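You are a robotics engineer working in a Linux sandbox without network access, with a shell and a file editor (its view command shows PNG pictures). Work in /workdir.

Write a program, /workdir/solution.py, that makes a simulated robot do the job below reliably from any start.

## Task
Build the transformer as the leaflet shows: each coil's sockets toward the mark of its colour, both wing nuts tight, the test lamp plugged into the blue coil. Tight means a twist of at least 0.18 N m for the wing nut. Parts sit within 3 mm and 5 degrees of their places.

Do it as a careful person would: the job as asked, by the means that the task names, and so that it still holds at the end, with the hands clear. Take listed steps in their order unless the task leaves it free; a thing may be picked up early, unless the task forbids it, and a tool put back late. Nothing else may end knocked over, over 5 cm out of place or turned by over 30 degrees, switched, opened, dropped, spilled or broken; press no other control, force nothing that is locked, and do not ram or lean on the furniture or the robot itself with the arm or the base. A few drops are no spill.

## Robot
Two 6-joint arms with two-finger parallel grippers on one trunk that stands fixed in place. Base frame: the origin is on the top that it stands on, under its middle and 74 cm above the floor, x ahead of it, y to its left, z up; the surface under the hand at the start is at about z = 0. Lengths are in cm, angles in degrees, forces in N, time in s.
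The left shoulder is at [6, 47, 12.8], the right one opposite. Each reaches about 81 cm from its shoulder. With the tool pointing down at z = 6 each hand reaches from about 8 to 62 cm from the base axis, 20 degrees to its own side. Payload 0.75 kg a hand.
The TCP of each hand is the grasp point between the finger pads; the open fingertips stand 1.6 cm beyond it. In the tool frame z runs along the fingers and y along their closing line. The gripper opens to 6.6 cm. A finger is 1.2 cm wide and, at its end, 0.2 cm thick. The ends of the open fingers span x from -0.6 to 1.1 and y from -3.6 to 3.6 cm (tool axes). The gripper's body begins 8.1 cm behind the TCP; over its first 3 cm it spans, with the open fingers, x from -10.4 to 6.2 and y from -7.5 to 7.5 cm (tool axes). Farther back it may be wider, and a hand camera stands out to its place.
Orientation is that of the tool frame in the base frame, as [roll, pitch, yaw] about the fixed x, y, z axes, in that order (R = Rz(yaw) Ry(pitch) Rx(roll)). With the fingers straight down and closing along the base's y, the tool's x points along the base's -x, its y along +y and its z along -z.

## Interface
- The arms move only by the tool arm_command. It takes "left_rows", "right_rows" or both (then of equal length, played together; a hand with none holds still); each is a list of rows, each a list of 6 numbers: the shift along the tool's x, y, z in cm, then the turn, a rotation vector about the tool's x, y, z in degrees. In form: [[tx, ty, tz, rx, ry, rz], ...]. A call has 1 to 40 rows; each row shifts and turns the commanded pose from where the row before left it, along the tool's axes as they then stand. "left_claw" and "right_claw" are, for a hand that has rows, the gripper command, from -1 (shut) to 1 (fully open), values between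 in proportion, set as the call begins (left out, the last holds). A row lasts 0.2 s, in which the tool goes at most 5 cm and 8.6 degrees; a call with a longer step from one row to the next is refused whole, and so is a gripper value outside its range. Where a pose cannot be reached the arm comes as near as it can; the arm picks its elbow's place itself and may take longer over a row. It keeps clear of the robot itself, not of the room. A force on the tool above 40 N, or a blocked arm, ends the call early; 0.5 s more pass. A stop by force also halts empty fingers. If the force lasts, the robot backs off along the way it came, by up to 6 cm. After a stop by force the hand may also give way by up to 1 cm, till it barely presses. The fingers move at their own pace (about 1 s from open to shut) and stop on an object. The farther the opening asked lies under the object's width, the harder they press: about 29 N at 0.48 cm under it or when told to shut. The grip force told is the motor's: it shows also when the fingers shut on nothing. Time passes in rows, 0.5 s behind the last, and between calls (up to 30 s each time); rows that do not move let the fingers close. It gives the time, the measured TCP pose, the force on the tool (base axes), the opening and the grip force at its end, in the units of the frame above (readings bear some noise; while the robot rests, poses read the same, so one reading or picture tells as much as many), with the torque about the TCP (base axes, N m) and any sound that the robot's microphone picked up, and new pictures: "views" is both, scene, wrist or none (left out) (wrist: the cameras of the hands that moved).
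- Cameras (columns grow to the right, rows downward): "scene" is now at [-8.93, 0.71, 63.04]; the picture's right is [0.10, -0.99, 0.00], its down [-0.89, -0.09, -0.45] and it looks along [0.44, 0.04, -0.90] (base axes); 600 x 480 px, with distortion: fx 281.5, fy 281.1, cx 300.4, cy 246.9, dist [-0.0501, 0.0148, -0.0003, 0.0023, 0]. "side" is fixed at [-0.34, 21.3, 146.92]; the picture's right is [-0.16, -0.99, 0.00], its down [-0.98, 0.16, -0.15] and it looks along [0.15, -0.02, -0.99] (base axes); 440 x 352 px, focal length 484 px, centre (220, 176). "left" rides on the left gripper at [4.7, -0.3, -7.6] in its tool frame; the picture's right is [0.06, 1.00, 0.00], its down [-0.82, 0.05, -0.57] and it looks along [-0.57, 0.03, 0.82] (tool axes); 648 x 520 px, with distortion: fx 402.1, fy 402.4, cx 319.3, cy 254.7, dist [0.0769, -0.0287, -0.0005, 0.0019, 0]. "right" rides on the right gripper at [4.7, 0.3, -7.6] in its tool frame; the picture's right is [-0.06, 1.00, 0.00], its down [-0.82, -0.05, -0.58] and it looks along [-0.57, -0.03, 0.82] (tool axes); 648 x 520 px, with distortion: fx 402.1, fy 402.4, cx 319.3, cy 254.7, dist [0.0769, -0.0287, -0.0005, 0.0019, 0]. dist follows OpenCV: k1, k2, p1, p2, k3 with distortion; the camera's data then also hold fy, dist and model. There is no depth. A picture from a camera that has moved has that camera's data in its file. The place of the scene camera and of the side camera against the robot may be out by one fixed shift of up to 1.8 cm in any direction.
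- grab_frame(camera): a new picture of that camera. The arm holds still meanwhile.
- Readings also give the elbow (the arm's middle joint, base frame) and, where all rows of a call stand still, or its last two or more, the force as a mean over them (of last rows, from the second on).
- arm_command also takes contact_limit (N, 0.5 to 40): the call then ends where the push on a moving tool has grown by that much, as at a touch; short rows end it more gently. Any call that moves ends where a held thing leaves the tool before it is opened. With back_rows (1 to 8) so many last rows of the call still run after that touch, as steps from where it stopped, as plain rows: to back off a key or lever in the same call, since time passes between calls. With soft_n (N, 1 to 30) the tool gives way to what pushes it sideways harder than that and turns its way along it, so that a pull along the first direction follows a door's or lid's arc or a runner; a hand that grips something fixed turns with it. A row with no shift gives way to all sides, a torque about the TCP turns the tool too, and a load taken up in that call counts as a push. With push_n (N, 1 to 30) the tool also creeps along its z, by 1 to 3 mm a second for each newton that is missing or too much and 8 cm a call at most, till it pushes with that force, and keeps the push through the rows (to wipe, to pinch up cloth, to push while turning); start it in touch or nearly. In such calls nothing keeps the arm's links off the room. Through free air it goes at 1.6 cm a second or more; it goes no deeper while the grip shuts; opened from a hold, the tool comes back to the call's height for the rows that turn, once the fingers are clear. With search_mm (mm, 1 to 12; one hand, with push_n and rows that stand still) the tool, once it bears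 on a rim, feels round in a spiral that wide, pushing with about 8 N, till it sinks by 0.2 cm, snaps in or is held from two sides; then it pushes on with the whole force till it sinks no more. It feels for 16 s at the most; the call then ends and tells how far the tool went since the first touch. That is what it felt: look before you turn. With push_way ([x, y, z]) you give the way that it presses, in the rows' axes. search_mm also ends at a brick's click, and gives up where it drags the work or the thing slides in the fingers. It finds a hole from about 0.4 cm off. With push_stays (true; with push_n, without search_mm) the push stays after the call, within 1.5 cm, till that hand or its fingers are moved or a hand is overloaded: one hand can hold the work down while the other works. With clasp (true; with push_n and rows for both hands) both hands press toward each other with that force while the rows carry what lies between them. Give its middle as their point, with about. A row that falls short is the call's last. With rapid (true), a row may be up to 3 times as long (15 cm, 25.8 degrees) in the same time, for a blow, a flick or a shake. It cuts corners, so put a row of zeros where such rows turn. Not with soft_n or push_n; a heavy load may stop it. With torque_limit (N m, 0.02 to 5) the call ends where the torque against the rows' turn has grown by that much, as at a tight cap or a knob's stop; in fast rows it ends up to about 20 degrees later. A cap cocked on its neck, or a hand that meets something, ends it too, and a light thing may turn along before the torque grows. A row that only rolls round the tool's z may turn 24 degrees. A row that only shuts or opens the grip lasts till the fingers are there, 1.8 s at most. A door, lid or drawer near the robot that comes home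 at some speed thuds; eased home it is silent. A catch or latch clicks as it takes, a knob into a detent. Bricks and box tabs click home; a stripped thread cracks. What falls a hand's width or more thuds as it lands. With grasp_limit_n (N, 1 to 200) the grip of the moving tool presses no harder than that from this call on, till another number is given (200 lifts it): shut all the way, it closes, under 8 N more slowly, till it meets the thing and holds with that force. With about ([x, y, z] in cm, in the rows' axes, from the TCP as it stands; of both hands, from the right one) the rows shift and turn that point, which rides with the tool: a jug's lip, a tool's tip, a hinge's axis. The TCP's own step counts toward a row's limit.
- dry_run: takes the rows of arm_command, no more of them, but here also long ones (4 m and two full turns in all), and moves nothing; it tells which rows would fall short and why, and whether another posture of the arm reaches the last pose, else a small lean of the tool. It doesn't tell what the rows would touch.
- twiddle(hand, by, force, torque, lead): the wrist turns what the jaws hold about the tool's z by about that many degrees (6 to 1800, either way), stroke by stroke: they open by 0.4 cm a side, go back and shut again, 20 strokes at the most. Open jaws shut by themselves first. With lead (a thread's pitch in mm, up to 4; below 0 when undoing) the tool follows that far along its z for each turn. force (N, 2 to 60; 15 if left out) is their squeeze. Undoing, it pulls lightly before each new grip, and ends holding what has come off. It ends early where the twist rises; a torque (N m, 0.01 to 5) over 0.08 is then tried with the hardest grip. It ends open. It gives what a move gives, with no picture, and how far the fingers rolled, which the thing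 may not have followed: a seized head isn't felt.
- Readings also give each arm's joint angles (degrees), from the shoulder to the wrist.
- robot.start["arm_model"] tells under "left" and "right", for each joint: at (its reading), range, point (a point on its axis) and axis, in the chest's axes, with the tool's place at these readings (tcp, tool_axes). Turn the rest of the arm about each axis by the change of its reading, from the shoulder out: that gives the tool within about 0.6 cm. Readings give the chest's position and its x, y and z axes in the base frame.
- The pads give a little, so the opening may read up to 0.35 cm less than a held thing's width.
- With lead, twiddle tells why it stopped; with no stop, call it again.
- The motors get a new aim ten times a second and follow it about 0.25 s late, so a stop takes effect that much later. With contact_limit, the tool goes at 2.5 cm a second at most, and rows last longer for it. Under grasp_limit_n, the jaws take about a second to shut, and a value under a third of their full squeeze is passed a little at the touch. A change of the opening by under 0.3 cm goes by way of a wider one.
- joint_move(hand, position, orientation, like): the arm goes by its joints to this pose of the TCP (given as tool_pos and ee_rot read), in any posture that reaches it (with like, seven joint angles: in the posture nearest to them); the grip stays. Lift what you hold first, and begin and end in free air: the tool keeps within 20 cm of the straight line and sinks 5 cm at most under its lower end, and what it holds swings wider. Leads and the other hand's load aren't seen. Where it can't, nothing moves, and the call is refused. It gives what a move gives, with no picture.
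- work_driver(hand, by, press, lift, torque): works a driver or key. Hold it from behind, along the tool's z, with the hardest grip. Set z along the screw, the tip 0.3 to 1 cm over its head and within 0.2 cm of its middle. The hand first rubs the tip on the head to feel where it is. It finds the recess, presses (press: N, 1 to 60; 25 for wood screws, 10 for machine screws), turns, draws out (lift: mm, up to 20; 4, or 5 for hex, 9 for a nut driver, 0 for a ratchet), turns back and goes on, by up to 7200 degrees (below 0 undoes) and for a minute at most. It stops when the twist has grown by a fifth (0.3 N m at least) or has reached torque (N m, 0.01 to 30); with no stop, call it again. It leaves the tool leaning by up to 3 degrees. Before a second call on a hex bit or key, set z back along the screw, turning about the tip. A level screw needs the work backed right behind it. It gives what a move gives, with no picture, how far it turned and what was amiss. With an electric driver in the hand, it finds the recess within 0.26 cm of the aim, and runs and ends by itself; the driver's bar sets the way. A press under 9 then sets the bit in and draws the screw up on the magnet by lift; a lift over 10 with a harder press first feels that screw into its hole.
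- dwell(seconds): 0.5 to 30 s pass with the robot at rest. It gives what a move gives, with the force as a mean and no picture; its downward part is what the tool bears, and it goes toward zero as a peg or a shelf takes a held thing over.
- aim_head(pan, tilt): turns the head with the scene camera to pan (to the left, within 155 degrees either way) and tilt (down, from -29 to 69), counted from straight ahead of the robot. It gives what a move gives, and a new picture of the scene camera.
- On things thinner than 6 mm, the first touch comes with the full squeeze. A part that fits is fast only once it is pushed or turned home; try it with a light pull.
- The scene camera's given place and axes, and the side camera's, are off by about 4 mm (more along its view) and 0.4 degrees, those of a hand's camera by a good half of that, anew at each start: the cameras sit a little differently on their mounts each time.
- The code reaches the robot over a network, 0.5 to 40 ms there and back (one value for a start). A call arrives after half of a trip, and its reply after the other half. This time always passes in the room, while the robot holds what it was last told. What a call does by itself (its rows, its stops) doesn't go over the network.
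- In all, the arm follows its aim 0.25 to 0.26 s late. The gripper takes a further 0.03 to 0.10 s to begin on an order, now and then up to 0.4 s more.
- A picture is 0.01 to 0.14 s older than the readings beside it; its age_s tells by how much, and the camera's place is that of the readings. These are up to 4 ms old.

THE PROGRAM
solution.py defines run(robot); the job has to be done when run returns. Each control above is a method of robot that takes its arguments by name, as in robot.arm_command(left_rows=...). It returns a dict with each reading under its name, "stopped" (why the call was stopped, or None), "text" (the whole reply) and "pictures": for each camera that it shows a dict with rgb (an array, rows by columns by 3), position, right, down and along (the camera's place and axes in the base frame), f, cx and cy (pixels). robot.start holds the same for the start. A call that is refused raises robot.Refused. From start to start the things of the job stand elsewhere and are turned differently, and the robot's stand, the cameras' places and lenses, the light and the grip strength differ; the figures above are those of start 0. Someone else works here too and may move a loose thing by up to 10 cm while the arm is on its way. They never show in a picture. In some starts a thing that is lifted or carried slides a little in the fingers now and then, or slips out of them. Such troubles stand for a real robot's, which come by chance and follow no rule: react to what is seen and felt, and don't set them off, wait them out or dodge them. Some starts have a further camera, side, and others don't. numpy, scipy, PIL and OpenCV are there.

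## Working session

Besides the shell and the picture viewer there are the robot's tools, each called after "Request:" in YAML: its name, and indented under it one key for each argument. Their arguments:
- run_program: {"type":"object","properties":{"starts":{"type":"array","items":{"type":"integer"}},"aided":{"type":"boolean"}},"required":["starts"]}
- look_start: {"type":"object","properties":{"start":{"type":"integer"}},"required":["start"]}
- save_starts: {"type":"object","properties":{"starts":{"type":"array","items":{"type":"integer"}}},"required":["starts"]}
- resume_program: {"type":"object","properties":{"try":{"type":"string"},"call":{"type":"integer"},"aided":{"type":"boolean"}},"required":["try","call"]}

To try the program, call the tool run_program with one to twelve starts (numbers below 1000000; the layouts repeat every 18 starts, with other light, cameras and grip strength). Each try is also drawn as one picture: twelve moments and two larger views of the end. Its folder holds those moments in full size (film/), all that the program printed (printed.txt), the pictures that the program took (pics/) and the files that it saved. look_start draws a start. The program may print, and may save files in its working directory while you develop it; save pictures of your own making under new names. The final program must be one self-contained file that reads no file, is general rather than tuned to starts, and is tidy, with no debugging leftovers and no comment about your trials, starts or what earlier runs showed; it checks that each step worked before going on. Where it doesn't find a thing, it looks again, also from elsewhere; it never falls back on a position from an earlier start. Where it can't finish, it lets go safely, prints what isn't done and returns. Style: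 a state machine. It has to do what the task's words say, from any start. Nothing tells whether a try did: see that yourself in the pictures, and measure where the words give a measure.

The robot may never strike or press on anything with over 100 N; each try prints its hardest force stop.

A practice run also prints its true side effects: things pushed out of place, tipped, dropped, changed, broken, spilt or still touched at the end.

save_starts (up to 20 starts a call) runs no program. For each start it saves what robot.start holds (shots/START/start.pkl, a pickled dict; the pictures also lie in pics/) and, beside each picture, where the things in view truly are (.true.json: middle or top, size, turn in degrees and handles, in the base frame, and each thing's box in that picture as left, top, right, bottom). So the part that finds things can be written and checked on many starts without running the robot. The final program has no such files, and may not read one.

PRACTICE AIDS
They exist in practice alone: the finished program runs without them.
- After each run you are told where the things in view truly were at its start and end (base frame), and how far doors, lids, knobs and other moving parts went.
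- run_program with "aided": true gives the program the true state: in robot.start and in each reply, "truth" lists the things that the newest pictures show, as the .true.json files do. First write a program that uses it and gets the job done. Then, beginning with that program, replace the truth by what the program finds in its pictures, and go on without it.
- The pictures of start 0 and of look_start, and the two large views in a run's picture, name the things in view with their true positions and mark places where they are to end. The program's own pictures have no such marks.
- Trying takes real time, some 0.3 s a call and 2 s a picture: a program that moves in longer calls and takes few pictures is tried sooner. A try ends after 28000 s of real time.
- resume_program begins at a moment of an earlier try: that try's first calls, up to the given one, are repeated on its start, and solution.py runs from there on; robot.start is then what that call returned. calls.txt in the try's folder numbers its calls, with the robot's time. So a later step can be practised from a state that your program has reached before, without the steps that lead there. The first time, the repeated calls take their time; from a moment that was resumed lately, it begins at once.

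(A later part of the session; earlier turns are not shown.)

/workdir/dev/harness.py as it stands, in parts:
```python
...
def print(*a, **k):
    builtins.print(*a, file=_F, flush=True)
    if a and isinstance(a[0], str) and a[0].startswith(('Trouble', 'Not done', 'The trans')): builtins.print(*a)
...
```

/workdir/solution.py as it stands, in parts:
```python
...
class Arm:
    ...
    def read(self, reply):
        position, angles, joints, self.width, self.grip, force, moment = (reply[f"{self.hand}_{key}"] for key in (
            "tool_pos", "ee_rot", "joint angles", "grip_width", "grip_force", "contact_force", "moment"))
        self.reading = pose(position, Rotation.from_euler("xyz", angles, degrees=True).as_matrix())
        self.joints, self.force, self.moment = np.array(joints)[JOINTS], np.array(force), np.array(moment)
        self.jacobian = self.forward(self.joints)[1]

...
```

View /workdir/runs/046_start67/film.png

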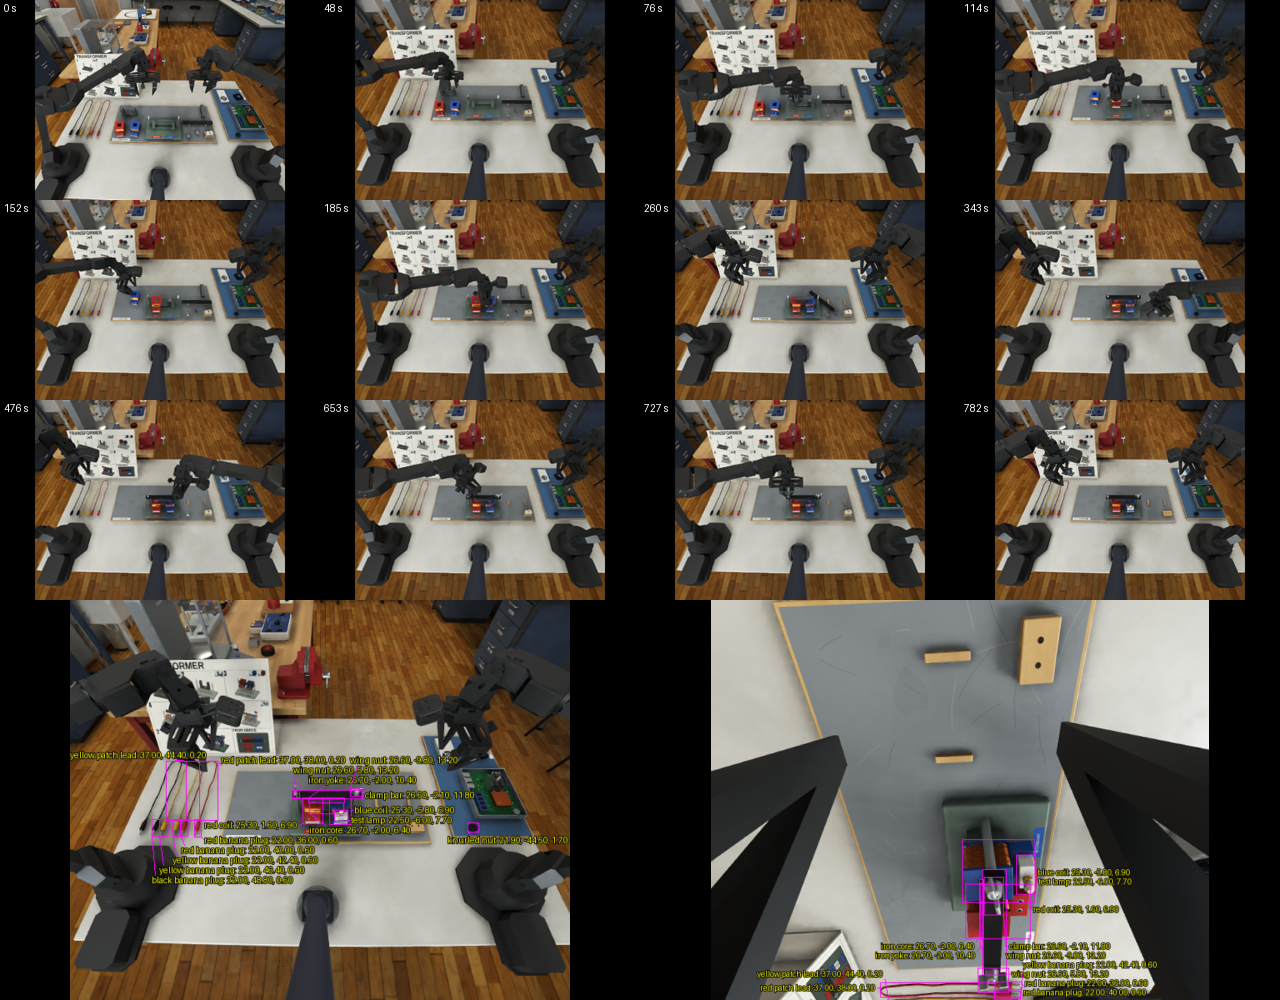

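Request:
run_program:
  starts: [69,70,71,74,75,76,77,78,270,288,307,325]
  aided: false

```text
start 69: the program ran to its end; ended at 808 s after 549 calls; force stops 0; side effects: none; picture: runs/047_start69/film.png
truly, at the start (base frame, cm): iron core middle [35.6, 19.5, 4.6], turned -90.0 degrees; red coil middle [24.5, 22.8, 3.1], turned -82.0 degrees; blue coil middle [24.8, 14.1, 3.1], turned -96.0 degrees; iron yoke middle [38.4, -27.5, 2.0], turned -4.0 degrees; clamp bar middle [29.8, -22.5, 2.2], turned -90.0 degrees; wing nut middle [20.9, -16.0, 2.0], turned -160.0 degrees; wing nut middle [23.3, -21.2, 2.0], turned -160.0 degrees; test lamp middle [22.1, -27.5, 3.8], turned -90.0 degrees; core stand middle [25.3, -2.0, 7.2], turned -90.0 degrees; grey work board middle [30.6, -2.0, 1.3], turned -90.0 degrees; knurled nut middle [21.9, -44.5, 1.7], turned 180.0 degrees; air duct middle [52.3, -45.0, 1.7], turned 0.0 degrees; red banana plug middle [22.0, 36.0, 0.6], turned 94.0 degrees; repair board middle [40.1, -50.5, 0.5], turned 0.0 degrees; class computer middle [34.1, -54.0, 3.7], turned 0.0 degrees; red patch lead middle [37.0, 38.0, 0.2]
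truly, at the end (base frame, cm): iron core middle [26.7, -1.9, 6.4], turned 90.0 degrees; red coil middle [25.3, 1.7, 6.9], turned -89.0 degrees; blue coil middle [25.3, -5.7, 6.9], turned -89.0 degrees; iron yoke middle [26.7, -1.9, 10.4], turned -90.0 degrees; clamp bar middle [26.7, -2.1, 11.8], turned -90.0 degrees; wing nut middle [26.7, 5.8, 13.2], turned -171.0 degrees; wing nut middle [26.6, -9.8, 13.2], turned 102.0 degrees; test lamp middle [22.5, -5.7, 7.7], turned -89.0 degrees; red banana plug middle [22.0, 36.0, 0.6], turned 94.0 degrees; knurled nut middle [21.9, -44.5, 1.7], turned 180.0 degrees; red patch lead middle [37.0, 38.0, 0.2]; red banana plug middle [22.0, 40.0, 0.6], turned 117.0 degrees; yellow banana plug middle [22.0, 42.4, 0.6], turned -95.0 degrees; yellow patch lead middle [37.0, 44.4, 0.2]; yellow banana plug middle [22.0, 46.4, 0.6], turned 91.0 degrees; repair board middle [40.1, -50.5, 0.5], turned 0.0 degrees
Trouble at the clamp bar: the clamp bar has slipped.
The transformer is built.

start 70: the program ran to its end; ended at 862 s after 565 calls; force stops 0; side effects: none; picture: runs/047_start70/film.png
truly, at the start (base frame, cm): iron core middle [35.6, 19.5, 4.6], turned -90.0 degrees; red coil middle [24.5, 22.8, 3.1], turned -82.0 degrees; blue coil middle [24.8, 14.1, 3.1], turned -96.0 degrees; iron yoke middle [38.4, -27.5, 2.0], turned -4.0 degrees; clamp bar middle [29.8, -22.5, 2.2], turned -90.0 degrees; wing nut middle [20.9, -16.0, 2.0], turned -160.0 degrees; wing nut middle [23.3, -21.2, 2.0], turned -160.0 degrees; test lamp middle [22.1, -27.5, 3.8], turned -90.0 degrees; core stand middle [25.3, -2.0, 7.2], turned -90.0 degrees; grey work board middle [30.6, -2.0, 1.3], turned -90.0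 degrees; red banana plug middle [22.0, 36.0, 0.6], turned 94.0 degrees; red patch lead middle [37.0, 38.0, 0.2]; red banana plug middle [22.0, 40.0, 0.6], turned 117.0 degrees; transformer leaflet middle [60.6, 36.5, 13.3], turned -90.0 degrees; yellow banana plug middle [22.0, 42.4, 0.6], turned -95.0 degrees; knurled nut middle [21.9, -44.5, 1.7], turned 180.0 degrees
truly, at the end (base frame, cm): iron core middle [26.6, -2.1, 6.4], turned 90.0 degrees; red coil middle [25.3, 1.6, 6.9], turned -90.0 degrees; blue coil middle [25.3, -5.7, 6.9], turned -91.0 degrees; iron yoke middle [26.7, -2.1, 10.4], turned 90.0 degrees; clamp bar middle [26.6, -2.1, 11.8], turned -91.0 degrees; wing nut middle [26.6, 5.7, 13.2], turned 57.0 degrees; wing nut middle [26.6, -9.9, 13.2], turned 100.0 degrees; test lamp middle [22.4, -5.7, 7.7], turned 90.0 degrees; red banana plug middle [22.0, 36.0, 0.6], turned 94.0 degrees; red banana plug middle [22.0, 40.0, 0.6], turned 117.0 degrees; knurled nut middle [21.9, -44.5, 1.7], turned 180.0 degrees; red patch lead middle [37.0, 38.0, 0.2]; yellow banana plug middle [22.0, 42.4, 0.6], turned -95.0 degrees; yellow patch lead middle [37.0, 44.4, 0.2]; yellow banana plug middle [22.0, 46.4, 0.6], turned 91.0 degrees; repair board middle [40.1, -50.5, 0.5], turned 0.0 degrees
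Trouble at the first nut: the first nut isn't where it was.
The transformer is built.

start 71: the program ran to its end; ended at 732 s after 475 calls; force stops 0; side effects: none; picture: runs/047_start71/film.png
truly, at the start (base frame, cm): iron core middle [35.6, 19.5, 4.6], turned -90.0 degrees; red coil middle [24.5, 22.8, 3.1], turned -82.0 degrees; blue coil middle [24.8, 14.1, 3.1], turned -96.0 degrees; iron yoke middle [38.4, -27.5, 2.0], turned -4.0 degrees; clamp bar middle [29.8, -22.5, 2.2], turned -90.0 degrees; wing nut middle [20.9, -16.0, 2.0], turned -160.0 degrees; wing nut middle [23.3, -21.2, 2.0], turned -160.0 degrees; test lamp middle [22.1, -27.5, 3.8], turned -90.0 degrees; core stand middle [25.3, -2.0, 7.2], turned -90.0 degrees; grey work board middle [30.6, -2.0, 1.3], turned -90.0 degrees; red banana plug middle [22.0, 36.0, 0.6], turned 94.0 degrees; red patch lead middle [37.0, 38.0, 0.2]; knurled nut middle [21.9, -44.5, 1.7], turned 180.0 degrees; red banana plug middle [22.0, 40.0, 0.6], turned 117.0 degrees; air duct middle [52.3, -45.0, 1.7], turned 0.0 degrees; yellow banana plug middle [22.0, 42.4, 0.6], turned -95.0 degrees
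truly, at the end (base frame, cm): iron core middle [26.7, -2.0, 6.4], turned 90.0 degrees; red coil middle [25.3, 1.6, 6.9], turned -90.0 degrees; blue coil middle [25.4, -5.8, 6.9], turned -90.0 degrees; iron yoke middle [26.7, -2.0, 10.4], turned 90.0 degrees; clamp bar middle [26.7, -2.0, 11.8], turned 90.0 degrees; wing nut middle [26.7, 5.8, 13.2], turned -167.0 degrees; wing nut middle [26.6, -9.8, 13.2], turned 104.0 degrees; test lamp middle [22.6, -5.7, 7.7], turned 90.0 degrees; red banana plug middle [22.0, 36.0, 0.6], turned 94.0 degrees; knurled nut middle [21.9, -44.5, 1.7], turned 180.0 degrees; red patch lead middle [37.0, 38.0, 0.2]; red banana plug middle [22.0, 40.0, 0.6], turned 117.0 degrees; yellow banana plug middle [22.0, 42.4, 0.6], turned -95.0 degrees; yellow patch lead middle [37.0, 44.4, 0.2]; yellow banana plug middle [22.0, 46.4, 0.6], turned 91.0 degrees; repair board middle [40.1, -50.5, 0.5], turned 0.0 degrees
The transformer is built.

start 74: the program ran to its end; ended at 785 s after 556 calls; force stops 0; side effects: none; picture: runs/047_start74/film.png
truly, at the start (base frame, cm): iron core middle [35.6, 19.5, 4.6], turned -90.0 degrees; red coil middle [24.5, 22.8, 3.1], turned -82.0 degrees; blue coil middle [24.8, 14.1, 3.1], turned -96.0 degrees; iron yoke middle [38.4, -27.5, 2.0], turned -4.0 degrees; clamp bar middle [29.8, -22.5, 2.2], turned -90.0 degrees; wing nut middle [20.9, -16.0, 2.0], turned -160.0 degrees; wing nut middle [23.3, -21.2, 2.0], turned -160.0 degrees; test lamp middle [22.1, -27.5, 3.8], turned -90.0 degrees; core stand middle [25.3, -2.0, 7.2], turned -90.0 degrees; grey work board middle [30.6, -2.0, 1.3], turned -90.0 degrees; red banana plug middle [22.0, 36.0, 0.6], turned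 94.0 degrees; red patch lead middle [37.0, 38.0, 0.2]; red banana plug middle [22.0, 40.0, 0.6], turned 117.0 degrees; knurled nut middle [21.9, -44.5, 1.7], turned 180.0 degrees; yellow banana plug middle [22.0, 42.4, 0.6], turned -95.0 degrees; transformer leaflet middle [60.6, 36.5, 13.3], turned -90.0 degrees
truly, at the end (base frame, cm): iron core middle [26.7, -2.1, 6.4], turned -90.0 degrees; red coil middle [25.4, 1.6, 6.9], turned -90.0 degrees; blue coil middle [25.4, -5.9, 6.9], turned -90.0 degrees; iron yoke middle [26.6, -2.0, 10.4], turned 90.0 degrees; clamp bar middle [26.7, -2.0, 11.8], turned -90.0 degrees; wing nut middle [26.6, 5.8, 13.2], turned -167.0 degrees; wing nut middle [26.6, -9.8, 13.2], turned 102.0 degrees; test lamp middle [22.5, -5.9, 7.7], turned -90.0 degrees; red banana plug middle [22.0, 36.0, 0.6], turned 94.0 degrees; knurled nut middle [21.9, -44.5, 1.7], turned 180.0 degrees; red patch lead middle [37.0, 38.0, 0.2]; red banana plug middle [22.0, 40.0, 0.6], turned 117.0 degrees; yellow banana plug middle [22.0, 42.4, 0.6], turned -95.0 degrees; yellow patch lead middle [37.0, 44.4, 0.2]; yellow banana plug middle [22.0, 46.4, 0.6], turned 91.0 degrees; repair board middle [40.1, -50.5, 0.5], turned 0.0 degrees
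The transformer is built.

start 75: the program ran to its end; ended at 793 s after 540 calls; force stops 0; side effects: none; picture: runs/047_start75/film.png
truly, at the start (base frame, cm): iron core middle [35.6, 19.5, 4.6], turned -90.0 degrees; red coil middle [24.5, 22.8, 3.1], turned -82.0 degrees; blue coil middle [24.8, 14.1, 3.1], turned -96.0 degrees; iron yoke middle [38.4, -27.5, 2.0], turned -4.0 degrees; clamp bar middle [29.8, -22.5, 2.2], turned -90.0 degrees; wing nut middle [20.9, -16.0, 2.0], turned -160.0 degrees; wing nut middle [23.3, -21.2, 2.0], turned -160.0 degrees; test lamp middle [22.1, -27.5, 3.8], turned -90.0 degrees; core stand middle [25.3, -2.0, 7.2], turned -90.0 degrees; grey work board middle [30.6, -2.0, 1.3], turned -90.0 degrees; red banana plug middle [22.0, 36.0, 0.6], turned 94.0 degrees; red patch lead middle [37.0, 38.0, 0.2]; red banana plug middle [22.0, 40.0, 0.6], turned 117.0 degrees; knurled nut middle [21.9, -44.5, 1.7], turned 180.0 degrees; transformer leaflet middle [60.6, 36.5, 13.3], turned -90.0 degrees; yellow banana plug middle [22.0, 42.4, 0.6], turned -95.0 degrees
truly, at the end (base frame, cm): iron core middle [26.6, -2.0, 6.4], turned 90.0 degrees; red coil middle [25.2, 1.6, 6.9], turned -89.0 degrees; blue coil middle [25.4, -5.8, 6.9], turned -90.0 degrees; iron yoke middle [26.6, -2.0, 10.4], turned -90.0 degrees; clamp bar middle [26.6, -2.1, 11.8], turned -90.0 degrees; wing nut middle [26.6, 5.8, 13.2], turned -170.0 degrees; wing nut middle [26.6, -9.8, 13.2], turned 101.0 degrees; test lamp middle [22.5, -5.8, 7.7], turned 90.0 degrees; red banana plug middle [22.0, 36.0, 0.6], turned 94.0 degrees; knurled nut middle [21.9, -44.5, 1.7], turned 180.0 degrees; red patch lead middle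 [37.0, 38.0, 0.2]; red banana plug middle [22.0, 40.0, 0.6], turned 117.0 degrees; yellow banana plug middle [22.0, 42.4, 0.6], turned -95.0 degrees; yellow patch lead middle [37.0, 44.4, 0.2]; yellow banana plug middle [22.0, 46.4, 0.6], turned 91.0 degrees; repair board middle [40.1, -50.5, 0.5], turned 0.0 degrees
Trouble at the first nut: the first nut isn't where it was.
The transformer is built.

start 76: the program ran to its end; ended at 727 s after 494 calls; force stops 0; side effects: none; picture: runs/047_start76/film.png
truly, at the start (base frame, cm): iron core middle [35.6, 19.5, 4.6], turned -90.0 degrees; red coil middle [24.5, 22.8, 3.1], turned -82.0 degrees; blue coil middle [24.8, 14.1, 3.1], turned -96.0 degrees; iron yoke middle [38.4, -27.5, 2.0], turned -4.0 degrees; clamp bar middle [29.8, -22.5, 2.2], turned -90.0 degrees; wing nut middle [20.9, -16.0, 2.0], turned -160.0 degrees; wing nut middle [23.3, -21.2, 2.0], turned -160.0 degrees; test lamp middle [22.1, -27.5, 3.8], turned -90.0 degrees; core stand middle [25.3, -2.0, 7.2], turned -90.0 degrees; grey work board middle [30.6, -2.0, 1.3], turned -90.0 degrees; red banana plug middle [22.0, 36.0, 0.6], turned 94.0 degrees; red patch lead middle [37.0, 38.0, 0.2]; red banana plug middle [22.0, 40.0, 0.6], turned 117.0 degrees; knurled nut middle [21.9, -44.5, 1.7], turned 180.0 degrees; yellow banana plug middle [22.0, 42.4, 0.6], turned -95.0 degrees; yellow patch lead middle [37.0, 44.4, 0.2]
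truly, at the end (base frame, cm): iron core middle [26.6, -1.9, 6.4], turned 90.0 degrees; red coil middle [25.4, 1.7, 6.9], turned -90.0 degrees; blue coil middle [25.4, -5.7, 6.9], turned -89.0 degrees; iron yoke middle [26.7, -1.9, 10.4], turned 90.0 degrees; clamp bar middle [26.6, -2.0, 11.8], turned -90.0 degrees; wing nut middle [26.6, 5.8, 13.2], turned -168.0 degrees; wing nut middle [26.6, -9.8, 13.2], turned 101.0 degrees; test lamp middle [22.5, -5.8, 7.7], turned 91.0 degrees; red banana plug middle [22.0, 36.0, 0.6], turned 94.0 degrees; knurled nut middle [21.9, -44.5, 1.7], turned 180.0 degrees; red patch lead middle [37.0, 38.0, 0.2]; red banana plug middle [22.0, 40.0, 0.6], turned 117.0 degrees; yellow banana plug middle [22.0, 42.4, 0.6], turned -95.0 degrees; yellow patch lead middle [37.0, 44.4, 0.2]; yellow banana plug middle [22.0, 46.4, 0.6], turned 91.0 degrees; repair board middle [40.1, -50.5, 0.5], turned 0.0 degrees
The transformer is built.

start 77: the program ran to its end; ended at 719 s after 491 calls; force stops 0; side effects: none; picture: runs/047_start77/film.png
truly, at the start (base frame, cm): iron core middle [35.6, 19.5, 4.6], turned -90.0 degrees; red coil middle [24.5, 22.8, 3.1], turned -82.0 degrees; blue coil middle [24.8, 14.1, 3.1], turned -96.0 degrees; iron yoke middle [38.4, -27.5, 2.0], turned -4.0 degrees; clamp bar middle [29.8, -22.5, 2.2], turned -90.0 degrees; wing nut middle [20.9, -16.0, 2.0], turned -160.0 degrees; wing nut middle [23.3, -21.2, 2.0], turned -160.0 degrees; test lamp middle [22.1, -27.5, 3.8], turned -90.0 degrees; core stand middle [25.3, -2.0, 7.2], turned -90.0 degrees; grey work board middle [30.6, -2.0, 1.3], turned -90.0 degrees; red banana plug middle [22.0, 36.0, 0.6], turned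 94.0 degrees; red patch lead middle [37.0, 38.0, 0.2]; red banana plug middle [22.0, 40.0, 0.6], turned 117.0 degrees; knurled nut middle [21.9, -44.5, 1.7], turned 180.0 degrees; transformer leaflet middle [60.6, 36.5, 13.3], turned -90.0 degrees; yellow banana plug middle [22.0, 42.4, 0.6], turned -95.0 degrees
truly, at the end (base frame, cm): iron core middle [26.6, -2.1, 6.4], turned 90.0 degrees; red coil middle [25.2, 1.6, 6.9], turned -90.0 degrees; blue coil middle [25.3, -5.8, 6.9], turned -90.0 degrees; iron yoke middle [26.6, -2.0, 10.4], turned -90.0 degrees; clamp bar middle [26.6, -2.1, 11.8], turned -90.0 degrees; wing nut middle [26.6, 5.8, 13.2], turned -172.0 degrees; wing nut middle [26.6, -9.8, 13.2], turned 103.0 degrees; test lamp middle [22.5, -5.8, 7.7], turned -90.0 degrees; red banana plug middle [22.0, 36.0, 0.6], turned 94.0 degrees; red patch lead middle [37.0, 38.0, 0.2]; knurled nut middle [21.9, -44.5, 1.7], turned 180.0 degrees; red banana plug middle [22.0, 40.0, 0.6], turned 117.0 degrees; yellow banana plug middle [22.0, 42.4, 0.6], turned -95.0 degrees; yellow patch lead middle [37.0, 44.4, 0.2]; yellow banana plug middle [22.0, 46.4, 0.6], turned 91.0 degrees; black banana plug middle [22.0, 48.8, 0.6], turned 112.0 degrees
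The transformer is built.

start 78: the program ran to its end; ended at 754 s after 498 calls; force stops 0; side effects: none; picture: runs/047_start78/film.png
truly, at the start (base frame, cm): iron core middle [35.6, 19.5, 4.6], turned -90.0 degrees; red coil middle [24.5, 22.8, 3.1], turned -82.0 degrees; blue coil middle [24.8, 14.1, 3.1], turned -96.0 degrees; iron yoke middle [38.4, -27.5, 2.0], turned -4.0 degrees; clamp bar middle [29.8, -22.5, 2.2], turned -90.0 degrees; wing nut middle [20.9, -16.0, 2.0], turned -160.0 degrees; wing nut middle [23.3, -21.2, 2.0], turned -160.0 degrees; test lamp middle [22.1, -27.5, 3.8], turned -90.0 degrees; core stand middle [25.3, -2.0, 7.2], turned -90.0 degrees; grey work board middle [30.6, -2.0, 1.3], turned -90.0 degrees; red banana plug middle [22.0, 36.0, 0.6], turned 94.0 degrees; red patch lead middle [37.0, 38.0, 0.2]; knurled nut middle [21.9, -44.5, 1.7], turned 180.0 degrees; air duct middle [52.3, -45.0, 1.7], turned 0.0 degrees; red banana plug middle [22.0, 40.0, 0.6], turned 117.0 degrees; repair board middle [40.1, -50.5, 0.5], turned 0.0 degrees
truly, at the end (base frame, cm): iron core middle [26.5, -2.1, 6.4], turned -90.0 degrees; red coil middle [25.2, 1.7, 6.9], turned -90.0 degrees; blue coil middle [25.2, -5.8, 6.9], turned -90.0 degrees; iron yoke middle [26.5, -2.0, 10.4], turned -90.0 degrees; clamp bar middle [26.5, -2.1, 11.8], turned -90.0 degrees; wing nut middle [26.6, 5.8, 13.2], turned -171.0 degrees; wing nut middle [26.6, -9.8, 13.2], turned 99.0 degrees; test lamp middle [22.4, -5.8, 7.7], turned -91.0 degrees; red banana plug middle [22.0, 36.0, 0.6], turned 94.0 degrees; red patch lead middle [37.0, 38.0, 0.2]; red banana plug middle [22.0, 40.0, 0.6], turned 117.0 degrees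; knurled nut middle [21.9, -44.5, 1.7], turned 180.0 degrees; yellow banana plug middle [22.0, 42.4, 0.6], turned -95.0 degrees; yellow patch lead middle [37.0, 44.4, 0.2]; yellow banana plug middle [22.0, 46.4, 0.6], turned 91.0 degrees; black banana plug middle [22.0, 48.8, 0.6], turned 112.0 degrees
Trouble at the yoke: the yoke isn't where it was.
The transformer is built.

start 270: the program ran to its end; ended at 755 s after 507 calls; force stops 0; side effects: none; picture: runs/047_start270/film.png
truly, at the start (base frame, cm): iron core middle [30.6, 24.5, 4.6], turned -90.0 degrees; red coil middle [19.5, 27.8, 3.1], turned -82.0 degrees; blue coil middle [19.8, 19.1, 3.1], turned -96.0 degrees; iron yoke middle [33.4, -22.5, 2.0], turned -4.0 degrees; clamp bar middle [24.8, -17.5, 2.2], turned -90.0 degrees; wing nut middle [15.9, -11.0, 2.0], turned -160.0 degrees; wing nut middle [18.3, -16.2, 2.0], turned -160.0 degrees; test lamp middle [17.1, -22.5, 3.8], turned -90.0 degrees; core stand middle [20.4, 3.0, 7.2], turned -90.0 degrees; grey work board middle [25.6, 3.0, 1.3], turned -90.0 degrees; red patch lead middle [32.0, 43.0, 0.2]; red banana plug middle [17.0, 41.0, 0.6], turned 94.0 degrees; transformer leaflet middle [54.9, 41.2, 13.3], turned -89.0 degrees; red banana plug middle [17.0, 45.0, 0.6], turned 117.0 degrees; yellow patch lead middle [32.0, 49.4, 0.2]; knurled nut middle [16.9, -39.5, 1.7], turned 180.0 degrees
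truly, at the end (base frame, cm): iron core middle [21.7, 2.9, 6.4], turned -90.0 degrees; red coil middle [20.4, 6.6, 6.9], turned -90.0 degrees; blue coil middle [20.3, -0.8, 6.9], turned -91.0 degrees; iron yoke middle [21.7, 2.9, 10.4], turned -90.0 degrees; clamp bar middle [21.6, 2.9, 11.8], turned 90.0 degrees; wing nut middle [21.6, 10.8, 13.2], turned -172.0 degrees; wing nut middle [21.6, -4.8, 13.2], turned 146.0 degrees; test lamp middle [17.5, -0.7, 7.7], turned -90.0 degrees; red banana plug middle [17.0, 41.0, 0.6], turned 94.0 degrees; red patch lead middle [32.0, 43.0, 0.2]; red banana plug middle [17.0, 45.0, 0.6], turned 117.0 degrees; knurled nut middle [16.9, -39.5, 1.7], turned 180.0 degrees; yellow banana plug middle [17.0, 47.4, 0.6], turned -95.0 degrees; yellow patch lead middle [32.0, 49.4, 0.2]; yellow banana plug middle [17.0, 51.4, 0.6], turned 91.0 degrees; repair board middle [35.1, -45.5, 0.5], turned 0.0 degrees
The transformer is built.

start 288: the program ran to its end; ended at 796 s after 554 calls; force stops 0; side effects: none; picture: runs/047_start288/film.png
truly, at the start (base frame, cm): iron core middle [30.6, 24.5, 4.6], turned -90.0 degrees; red coil middle [19.5, 27.8, 3.1], turned -82.0 degrees; blue coil middle [19.8, 19.1, 3.1], turned -96.0 degrees; iron yoke middle [33.4, -22.5, 2.0], turned -4.0 degrees; clamp bar middle [24.8, -17.5, 2.2], turned -90.0 degrees; wing nut middle [15.9, -11.0, 2.0], turned -160.0 degrees; wing nut middle [18.3, -16.2, 2.0], turned -160.0 degrees; test lamp middle [17.1, -22.5, 3.8], turned -90.0 degrees; grey work board middle [25.6, 3.0, 1.3], turned -90.0 degrees; core stand middle [20.4, 3.0, 7.2], turned -90.0 degrees; air duct middle [47.3, -40.0, 1.7], turned 0.0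 degrees; red patch lead middle [32.0, 43.0, 0.2]; knurled nut middle [16.9, -39.5, 1.7], turned 180.0 degrees; transformer leaflet middle [54.9, 41.2, 13.3], turned -89.0 degrees; red banana plug middle [17.0, 41.0, 0.6], turned 94.0 degrees; repair board middle [35.1, -45.5, 0.5], turned 0.0 degrees
truly, at the end (base frame, cm): iron core middle [21.6, 2.9, 6.4], turned 90.0 degrees; red coil middle [20.3, 6.6, 6.9], turned -90.0 degrees; blue coil middle [20.3, -0.8, 6.9], turned -90.0 degrees; iron yoke middle [21.7, 3.0, 10.4], turned -90.0 degrees; clamp bar middle [21.7, 2.9, 11.8], turned -90.0 degrees; wing nut middle [21.6, 10.8, 13.2], turned -166.0 degrees; wing nut middle [21.6, -4.8, 13.2], turned 146.0 degrees; test lamp middle [17.5, -0.9, 7.7], turned 91.0 degrees; red banana plug middle [17.0, 41.0, 0.6], turned 94.0 degrees; red patch lead middle [32.0, 43.0, 0.2]; knurled nut middle [16.9, -39.5, 1.7], turned 180.0 degrees; red banana plug middle [17.0, 45.0, 0.6], turned 117.0 degrees; yellow banana plug middle [17.0, 47.4, 0.6], turned -95.0 degrees; yellow patch lead middle [32.0, 49.4, 0.2]; yellow banana plug middle [17.0, 51.4, 0.6], turned 91.0 degrees; repair board middle [35.1, -45.5, 0.5], turned 0.0 degrees
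Trouble at the core: the left arm was stopped: stopped in row 19 (left hand): the held thing left the tool; the commanded pose is now the measured one.
The transformer is built.

start 307: the program ran to its end; ended at 775 s after 520 calls; force stops 0; side effects: none; picture: runs/047_start307/film.png
truly, at the start (base frame, cm): iron core middle [35.6, 24.5, 4.6], turned -90.0 degrees; red coil middle [24.5, 27.8, 3.1], turned -82.0 degrees; blue coil middle [24.8, 19.1, 3.1], turned -96.0 degrees; iron yoke middle [38.4, -22.5, 2.0], turned -4.0 degrees; clamp bar middle [29.8, -17.5, 2.2], turned -90.0 degrees; wing nut middle [20.9, -11.0, 2.0], turned -160.0 degrees; wing nut middle [23.3, -16.2, 2.0], turned -160.0 degrees; test lamp middle [22.1, -22.5, 3.8], turned -90.0 degrees; core stand middle [25.4, 3.0, 7.2], turned -90.0 degrees; grey work board middle [30.6, 3.0, 1.3], turned -90.0 degrees; red banana plug middle [22.0, 41.0, 0.6], turned 94.0 degrees; knurled nut middle [21.9, -39.5, 1.7], turned 180.0 degrees; red patch lead middle [37.0, 43.0, 0.2]; transformer leaflet middle [60.1, 39.9, 13.3], turned -90.0 degrees; red banana plug middle [22.0, 45.0, 0.6], turned 117.0 degrees; yellow banana plug middle [22.0, 47.4, 0.6], turned -95.0 degrees
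truly, at the end (base frame, cm): iron core middle [26.7, 2.9, 6.4], turned 90.0 degrees; red coil middle [25.3, 6.6, 6.9], turned -90.0 degrees; blue coil middle [25.3, -0.8, 6.9], turned -90.0 degrees; iron yoke middle [26.6, 2.9, 10.4], turned -90.0 degrees; clamp bar middle [26.6, 2.9, 11.8], turned 90.0 degrees; wing nut middle [26.7, 10.7, 13.2], turned -170.0 degrees; wing nut middle [26.6, -4.9, 13.2], turned 101.0 degrees; test lamp middle [22.5, -0.8, 7.7], turned 90.0 degrees; red banana plug middle [22.0, 41.0, 0.6], turned 94.0 degrees; red patch lead middle [37.0, 43.0, 0.2]; red banana plug middle [22.0, 45.0, 0.6], turned 117.0 degrees; knurled nut middle [21.9, -39.5, 1.7], turned 180.0 degrees; yellow banana plug middle [22.0, 47.4, 0.6], turned -95.0 degrees; yellow patch lead middle [37.0, 49.4, 0.2]; yellow banana plug middle [22.0, 51.4, 0.6], turned 91.0 degrees; black banana plug middle [22.0, 53.8, 0.6], turned 112.0 degrees
The transformer is built.

start 325: the program ran to its end; ended at 776 s after 509 calls; force stops 0; side effects: none; picture: runs/047_start325/film.png
truly, at the start (base frame, cm): iron core middle [35.6, 24.5, 4.6], turned -90.0 degrees; red coil middle [24.5, 27.8, 3.1], turned -82.0 degrees; blue coil middle [24.8, 19.1, 3.1], turned -96.0 degrees; iron yoke middle [38.4, -22.5, 2.0], turned -4.0 degrees; clamp bar middle [29.8, -17.5, 2.2], turned -90.0 degrees; wing nut middle [20.9, -11.0, 2.0], turned -160.0 degrees; wing nut middle [23.3, -16.2, 2.0], turned -160.0 degrees; test lamp middle [22.1, -22.5, 3.8], turned -90.0 degrees; core stand middle [25.4, 3.0, 7.2], turned -90.0 degrees; grey work board middle [30.6, 3.0, 1.3], turned -90.0 degrees; red patch lead middle [37.0, 43.0, 0.2];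 red banana plug middle [22.0, 41.0, 0.6], turned 94.0 degrees; transformer leaflet middle [60.1, 39.9, 13.3], turned -90.0 degrees; red banana plug middle [22.0, 45.0, 0.6], turned 117.0 degrees; yellow patch lead middle [37.0, 49.4, 0.2]; yellow banana plug middle [22.0, 47.4, 0.6], turned -95.0 degrees
truly, at the end (base frame, cm): iron core middle [26.6, 2.9, 6.4], turned 90.0 degrees; red coil middle [25.3, 6.6, 6.9], turned -90.0 degrees; blue coil middle [25.3, -0.8, 6.9], turned -90.0 degrees; iron yoke middle [26.6, 3.0, 10.4], turned 90.0 degrees; clamp bar middle [26.6, 2.9, 11.8], turned 90.0 degrees; wing nut middle [26.7, 10.8, 13.2], turned -171.0 degrees; wing nut middle [26.6, -4.8, 13.2], turned 101.0 degrees; test lamp middle [22.5, -0.8, 7.7], turned -90.0 degrees; red banana plug middle [22.0, 41.0, 0.6], turned 94.0 degrees; red patch lead middle [37.0, 43.0, 0.2]; red banana plug middle [22.0, 45.0, 0.6], turned 117.0 degrees; knurled nut middle [21.9, -39.5, 1.7], turned 180.0 degrees; yellow banana plug middle [22.0, 47.4, 0.6], turned -95.0 degrees; yellow patch lead middle [37.0, 49.4, 0.2]; yellow banana plug middle [22.0, 51.4, 0.6], turned 91.0 degrees; black banana plug middle [22.0, 53.8, 0.6], turned 112.0 degrees
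Trouble at the second nut: the second nut has slipped.
The transformer is built.
```

```bash
cd /workdir && cmp solution.py /tmp/final_046.py && echo same && wc -l solution.py && python -c "import ast;ast.parse(open('solution.py').read());print('parses')" && grep -nE "truth|open\(|pickle|imwrite|np\.load|np\.save" solution.py | head; ls -d */ | head -80
```

```text
same
1969 solution.py
parses
dev/
pics/
runs/
shots/
src/
start0/
```

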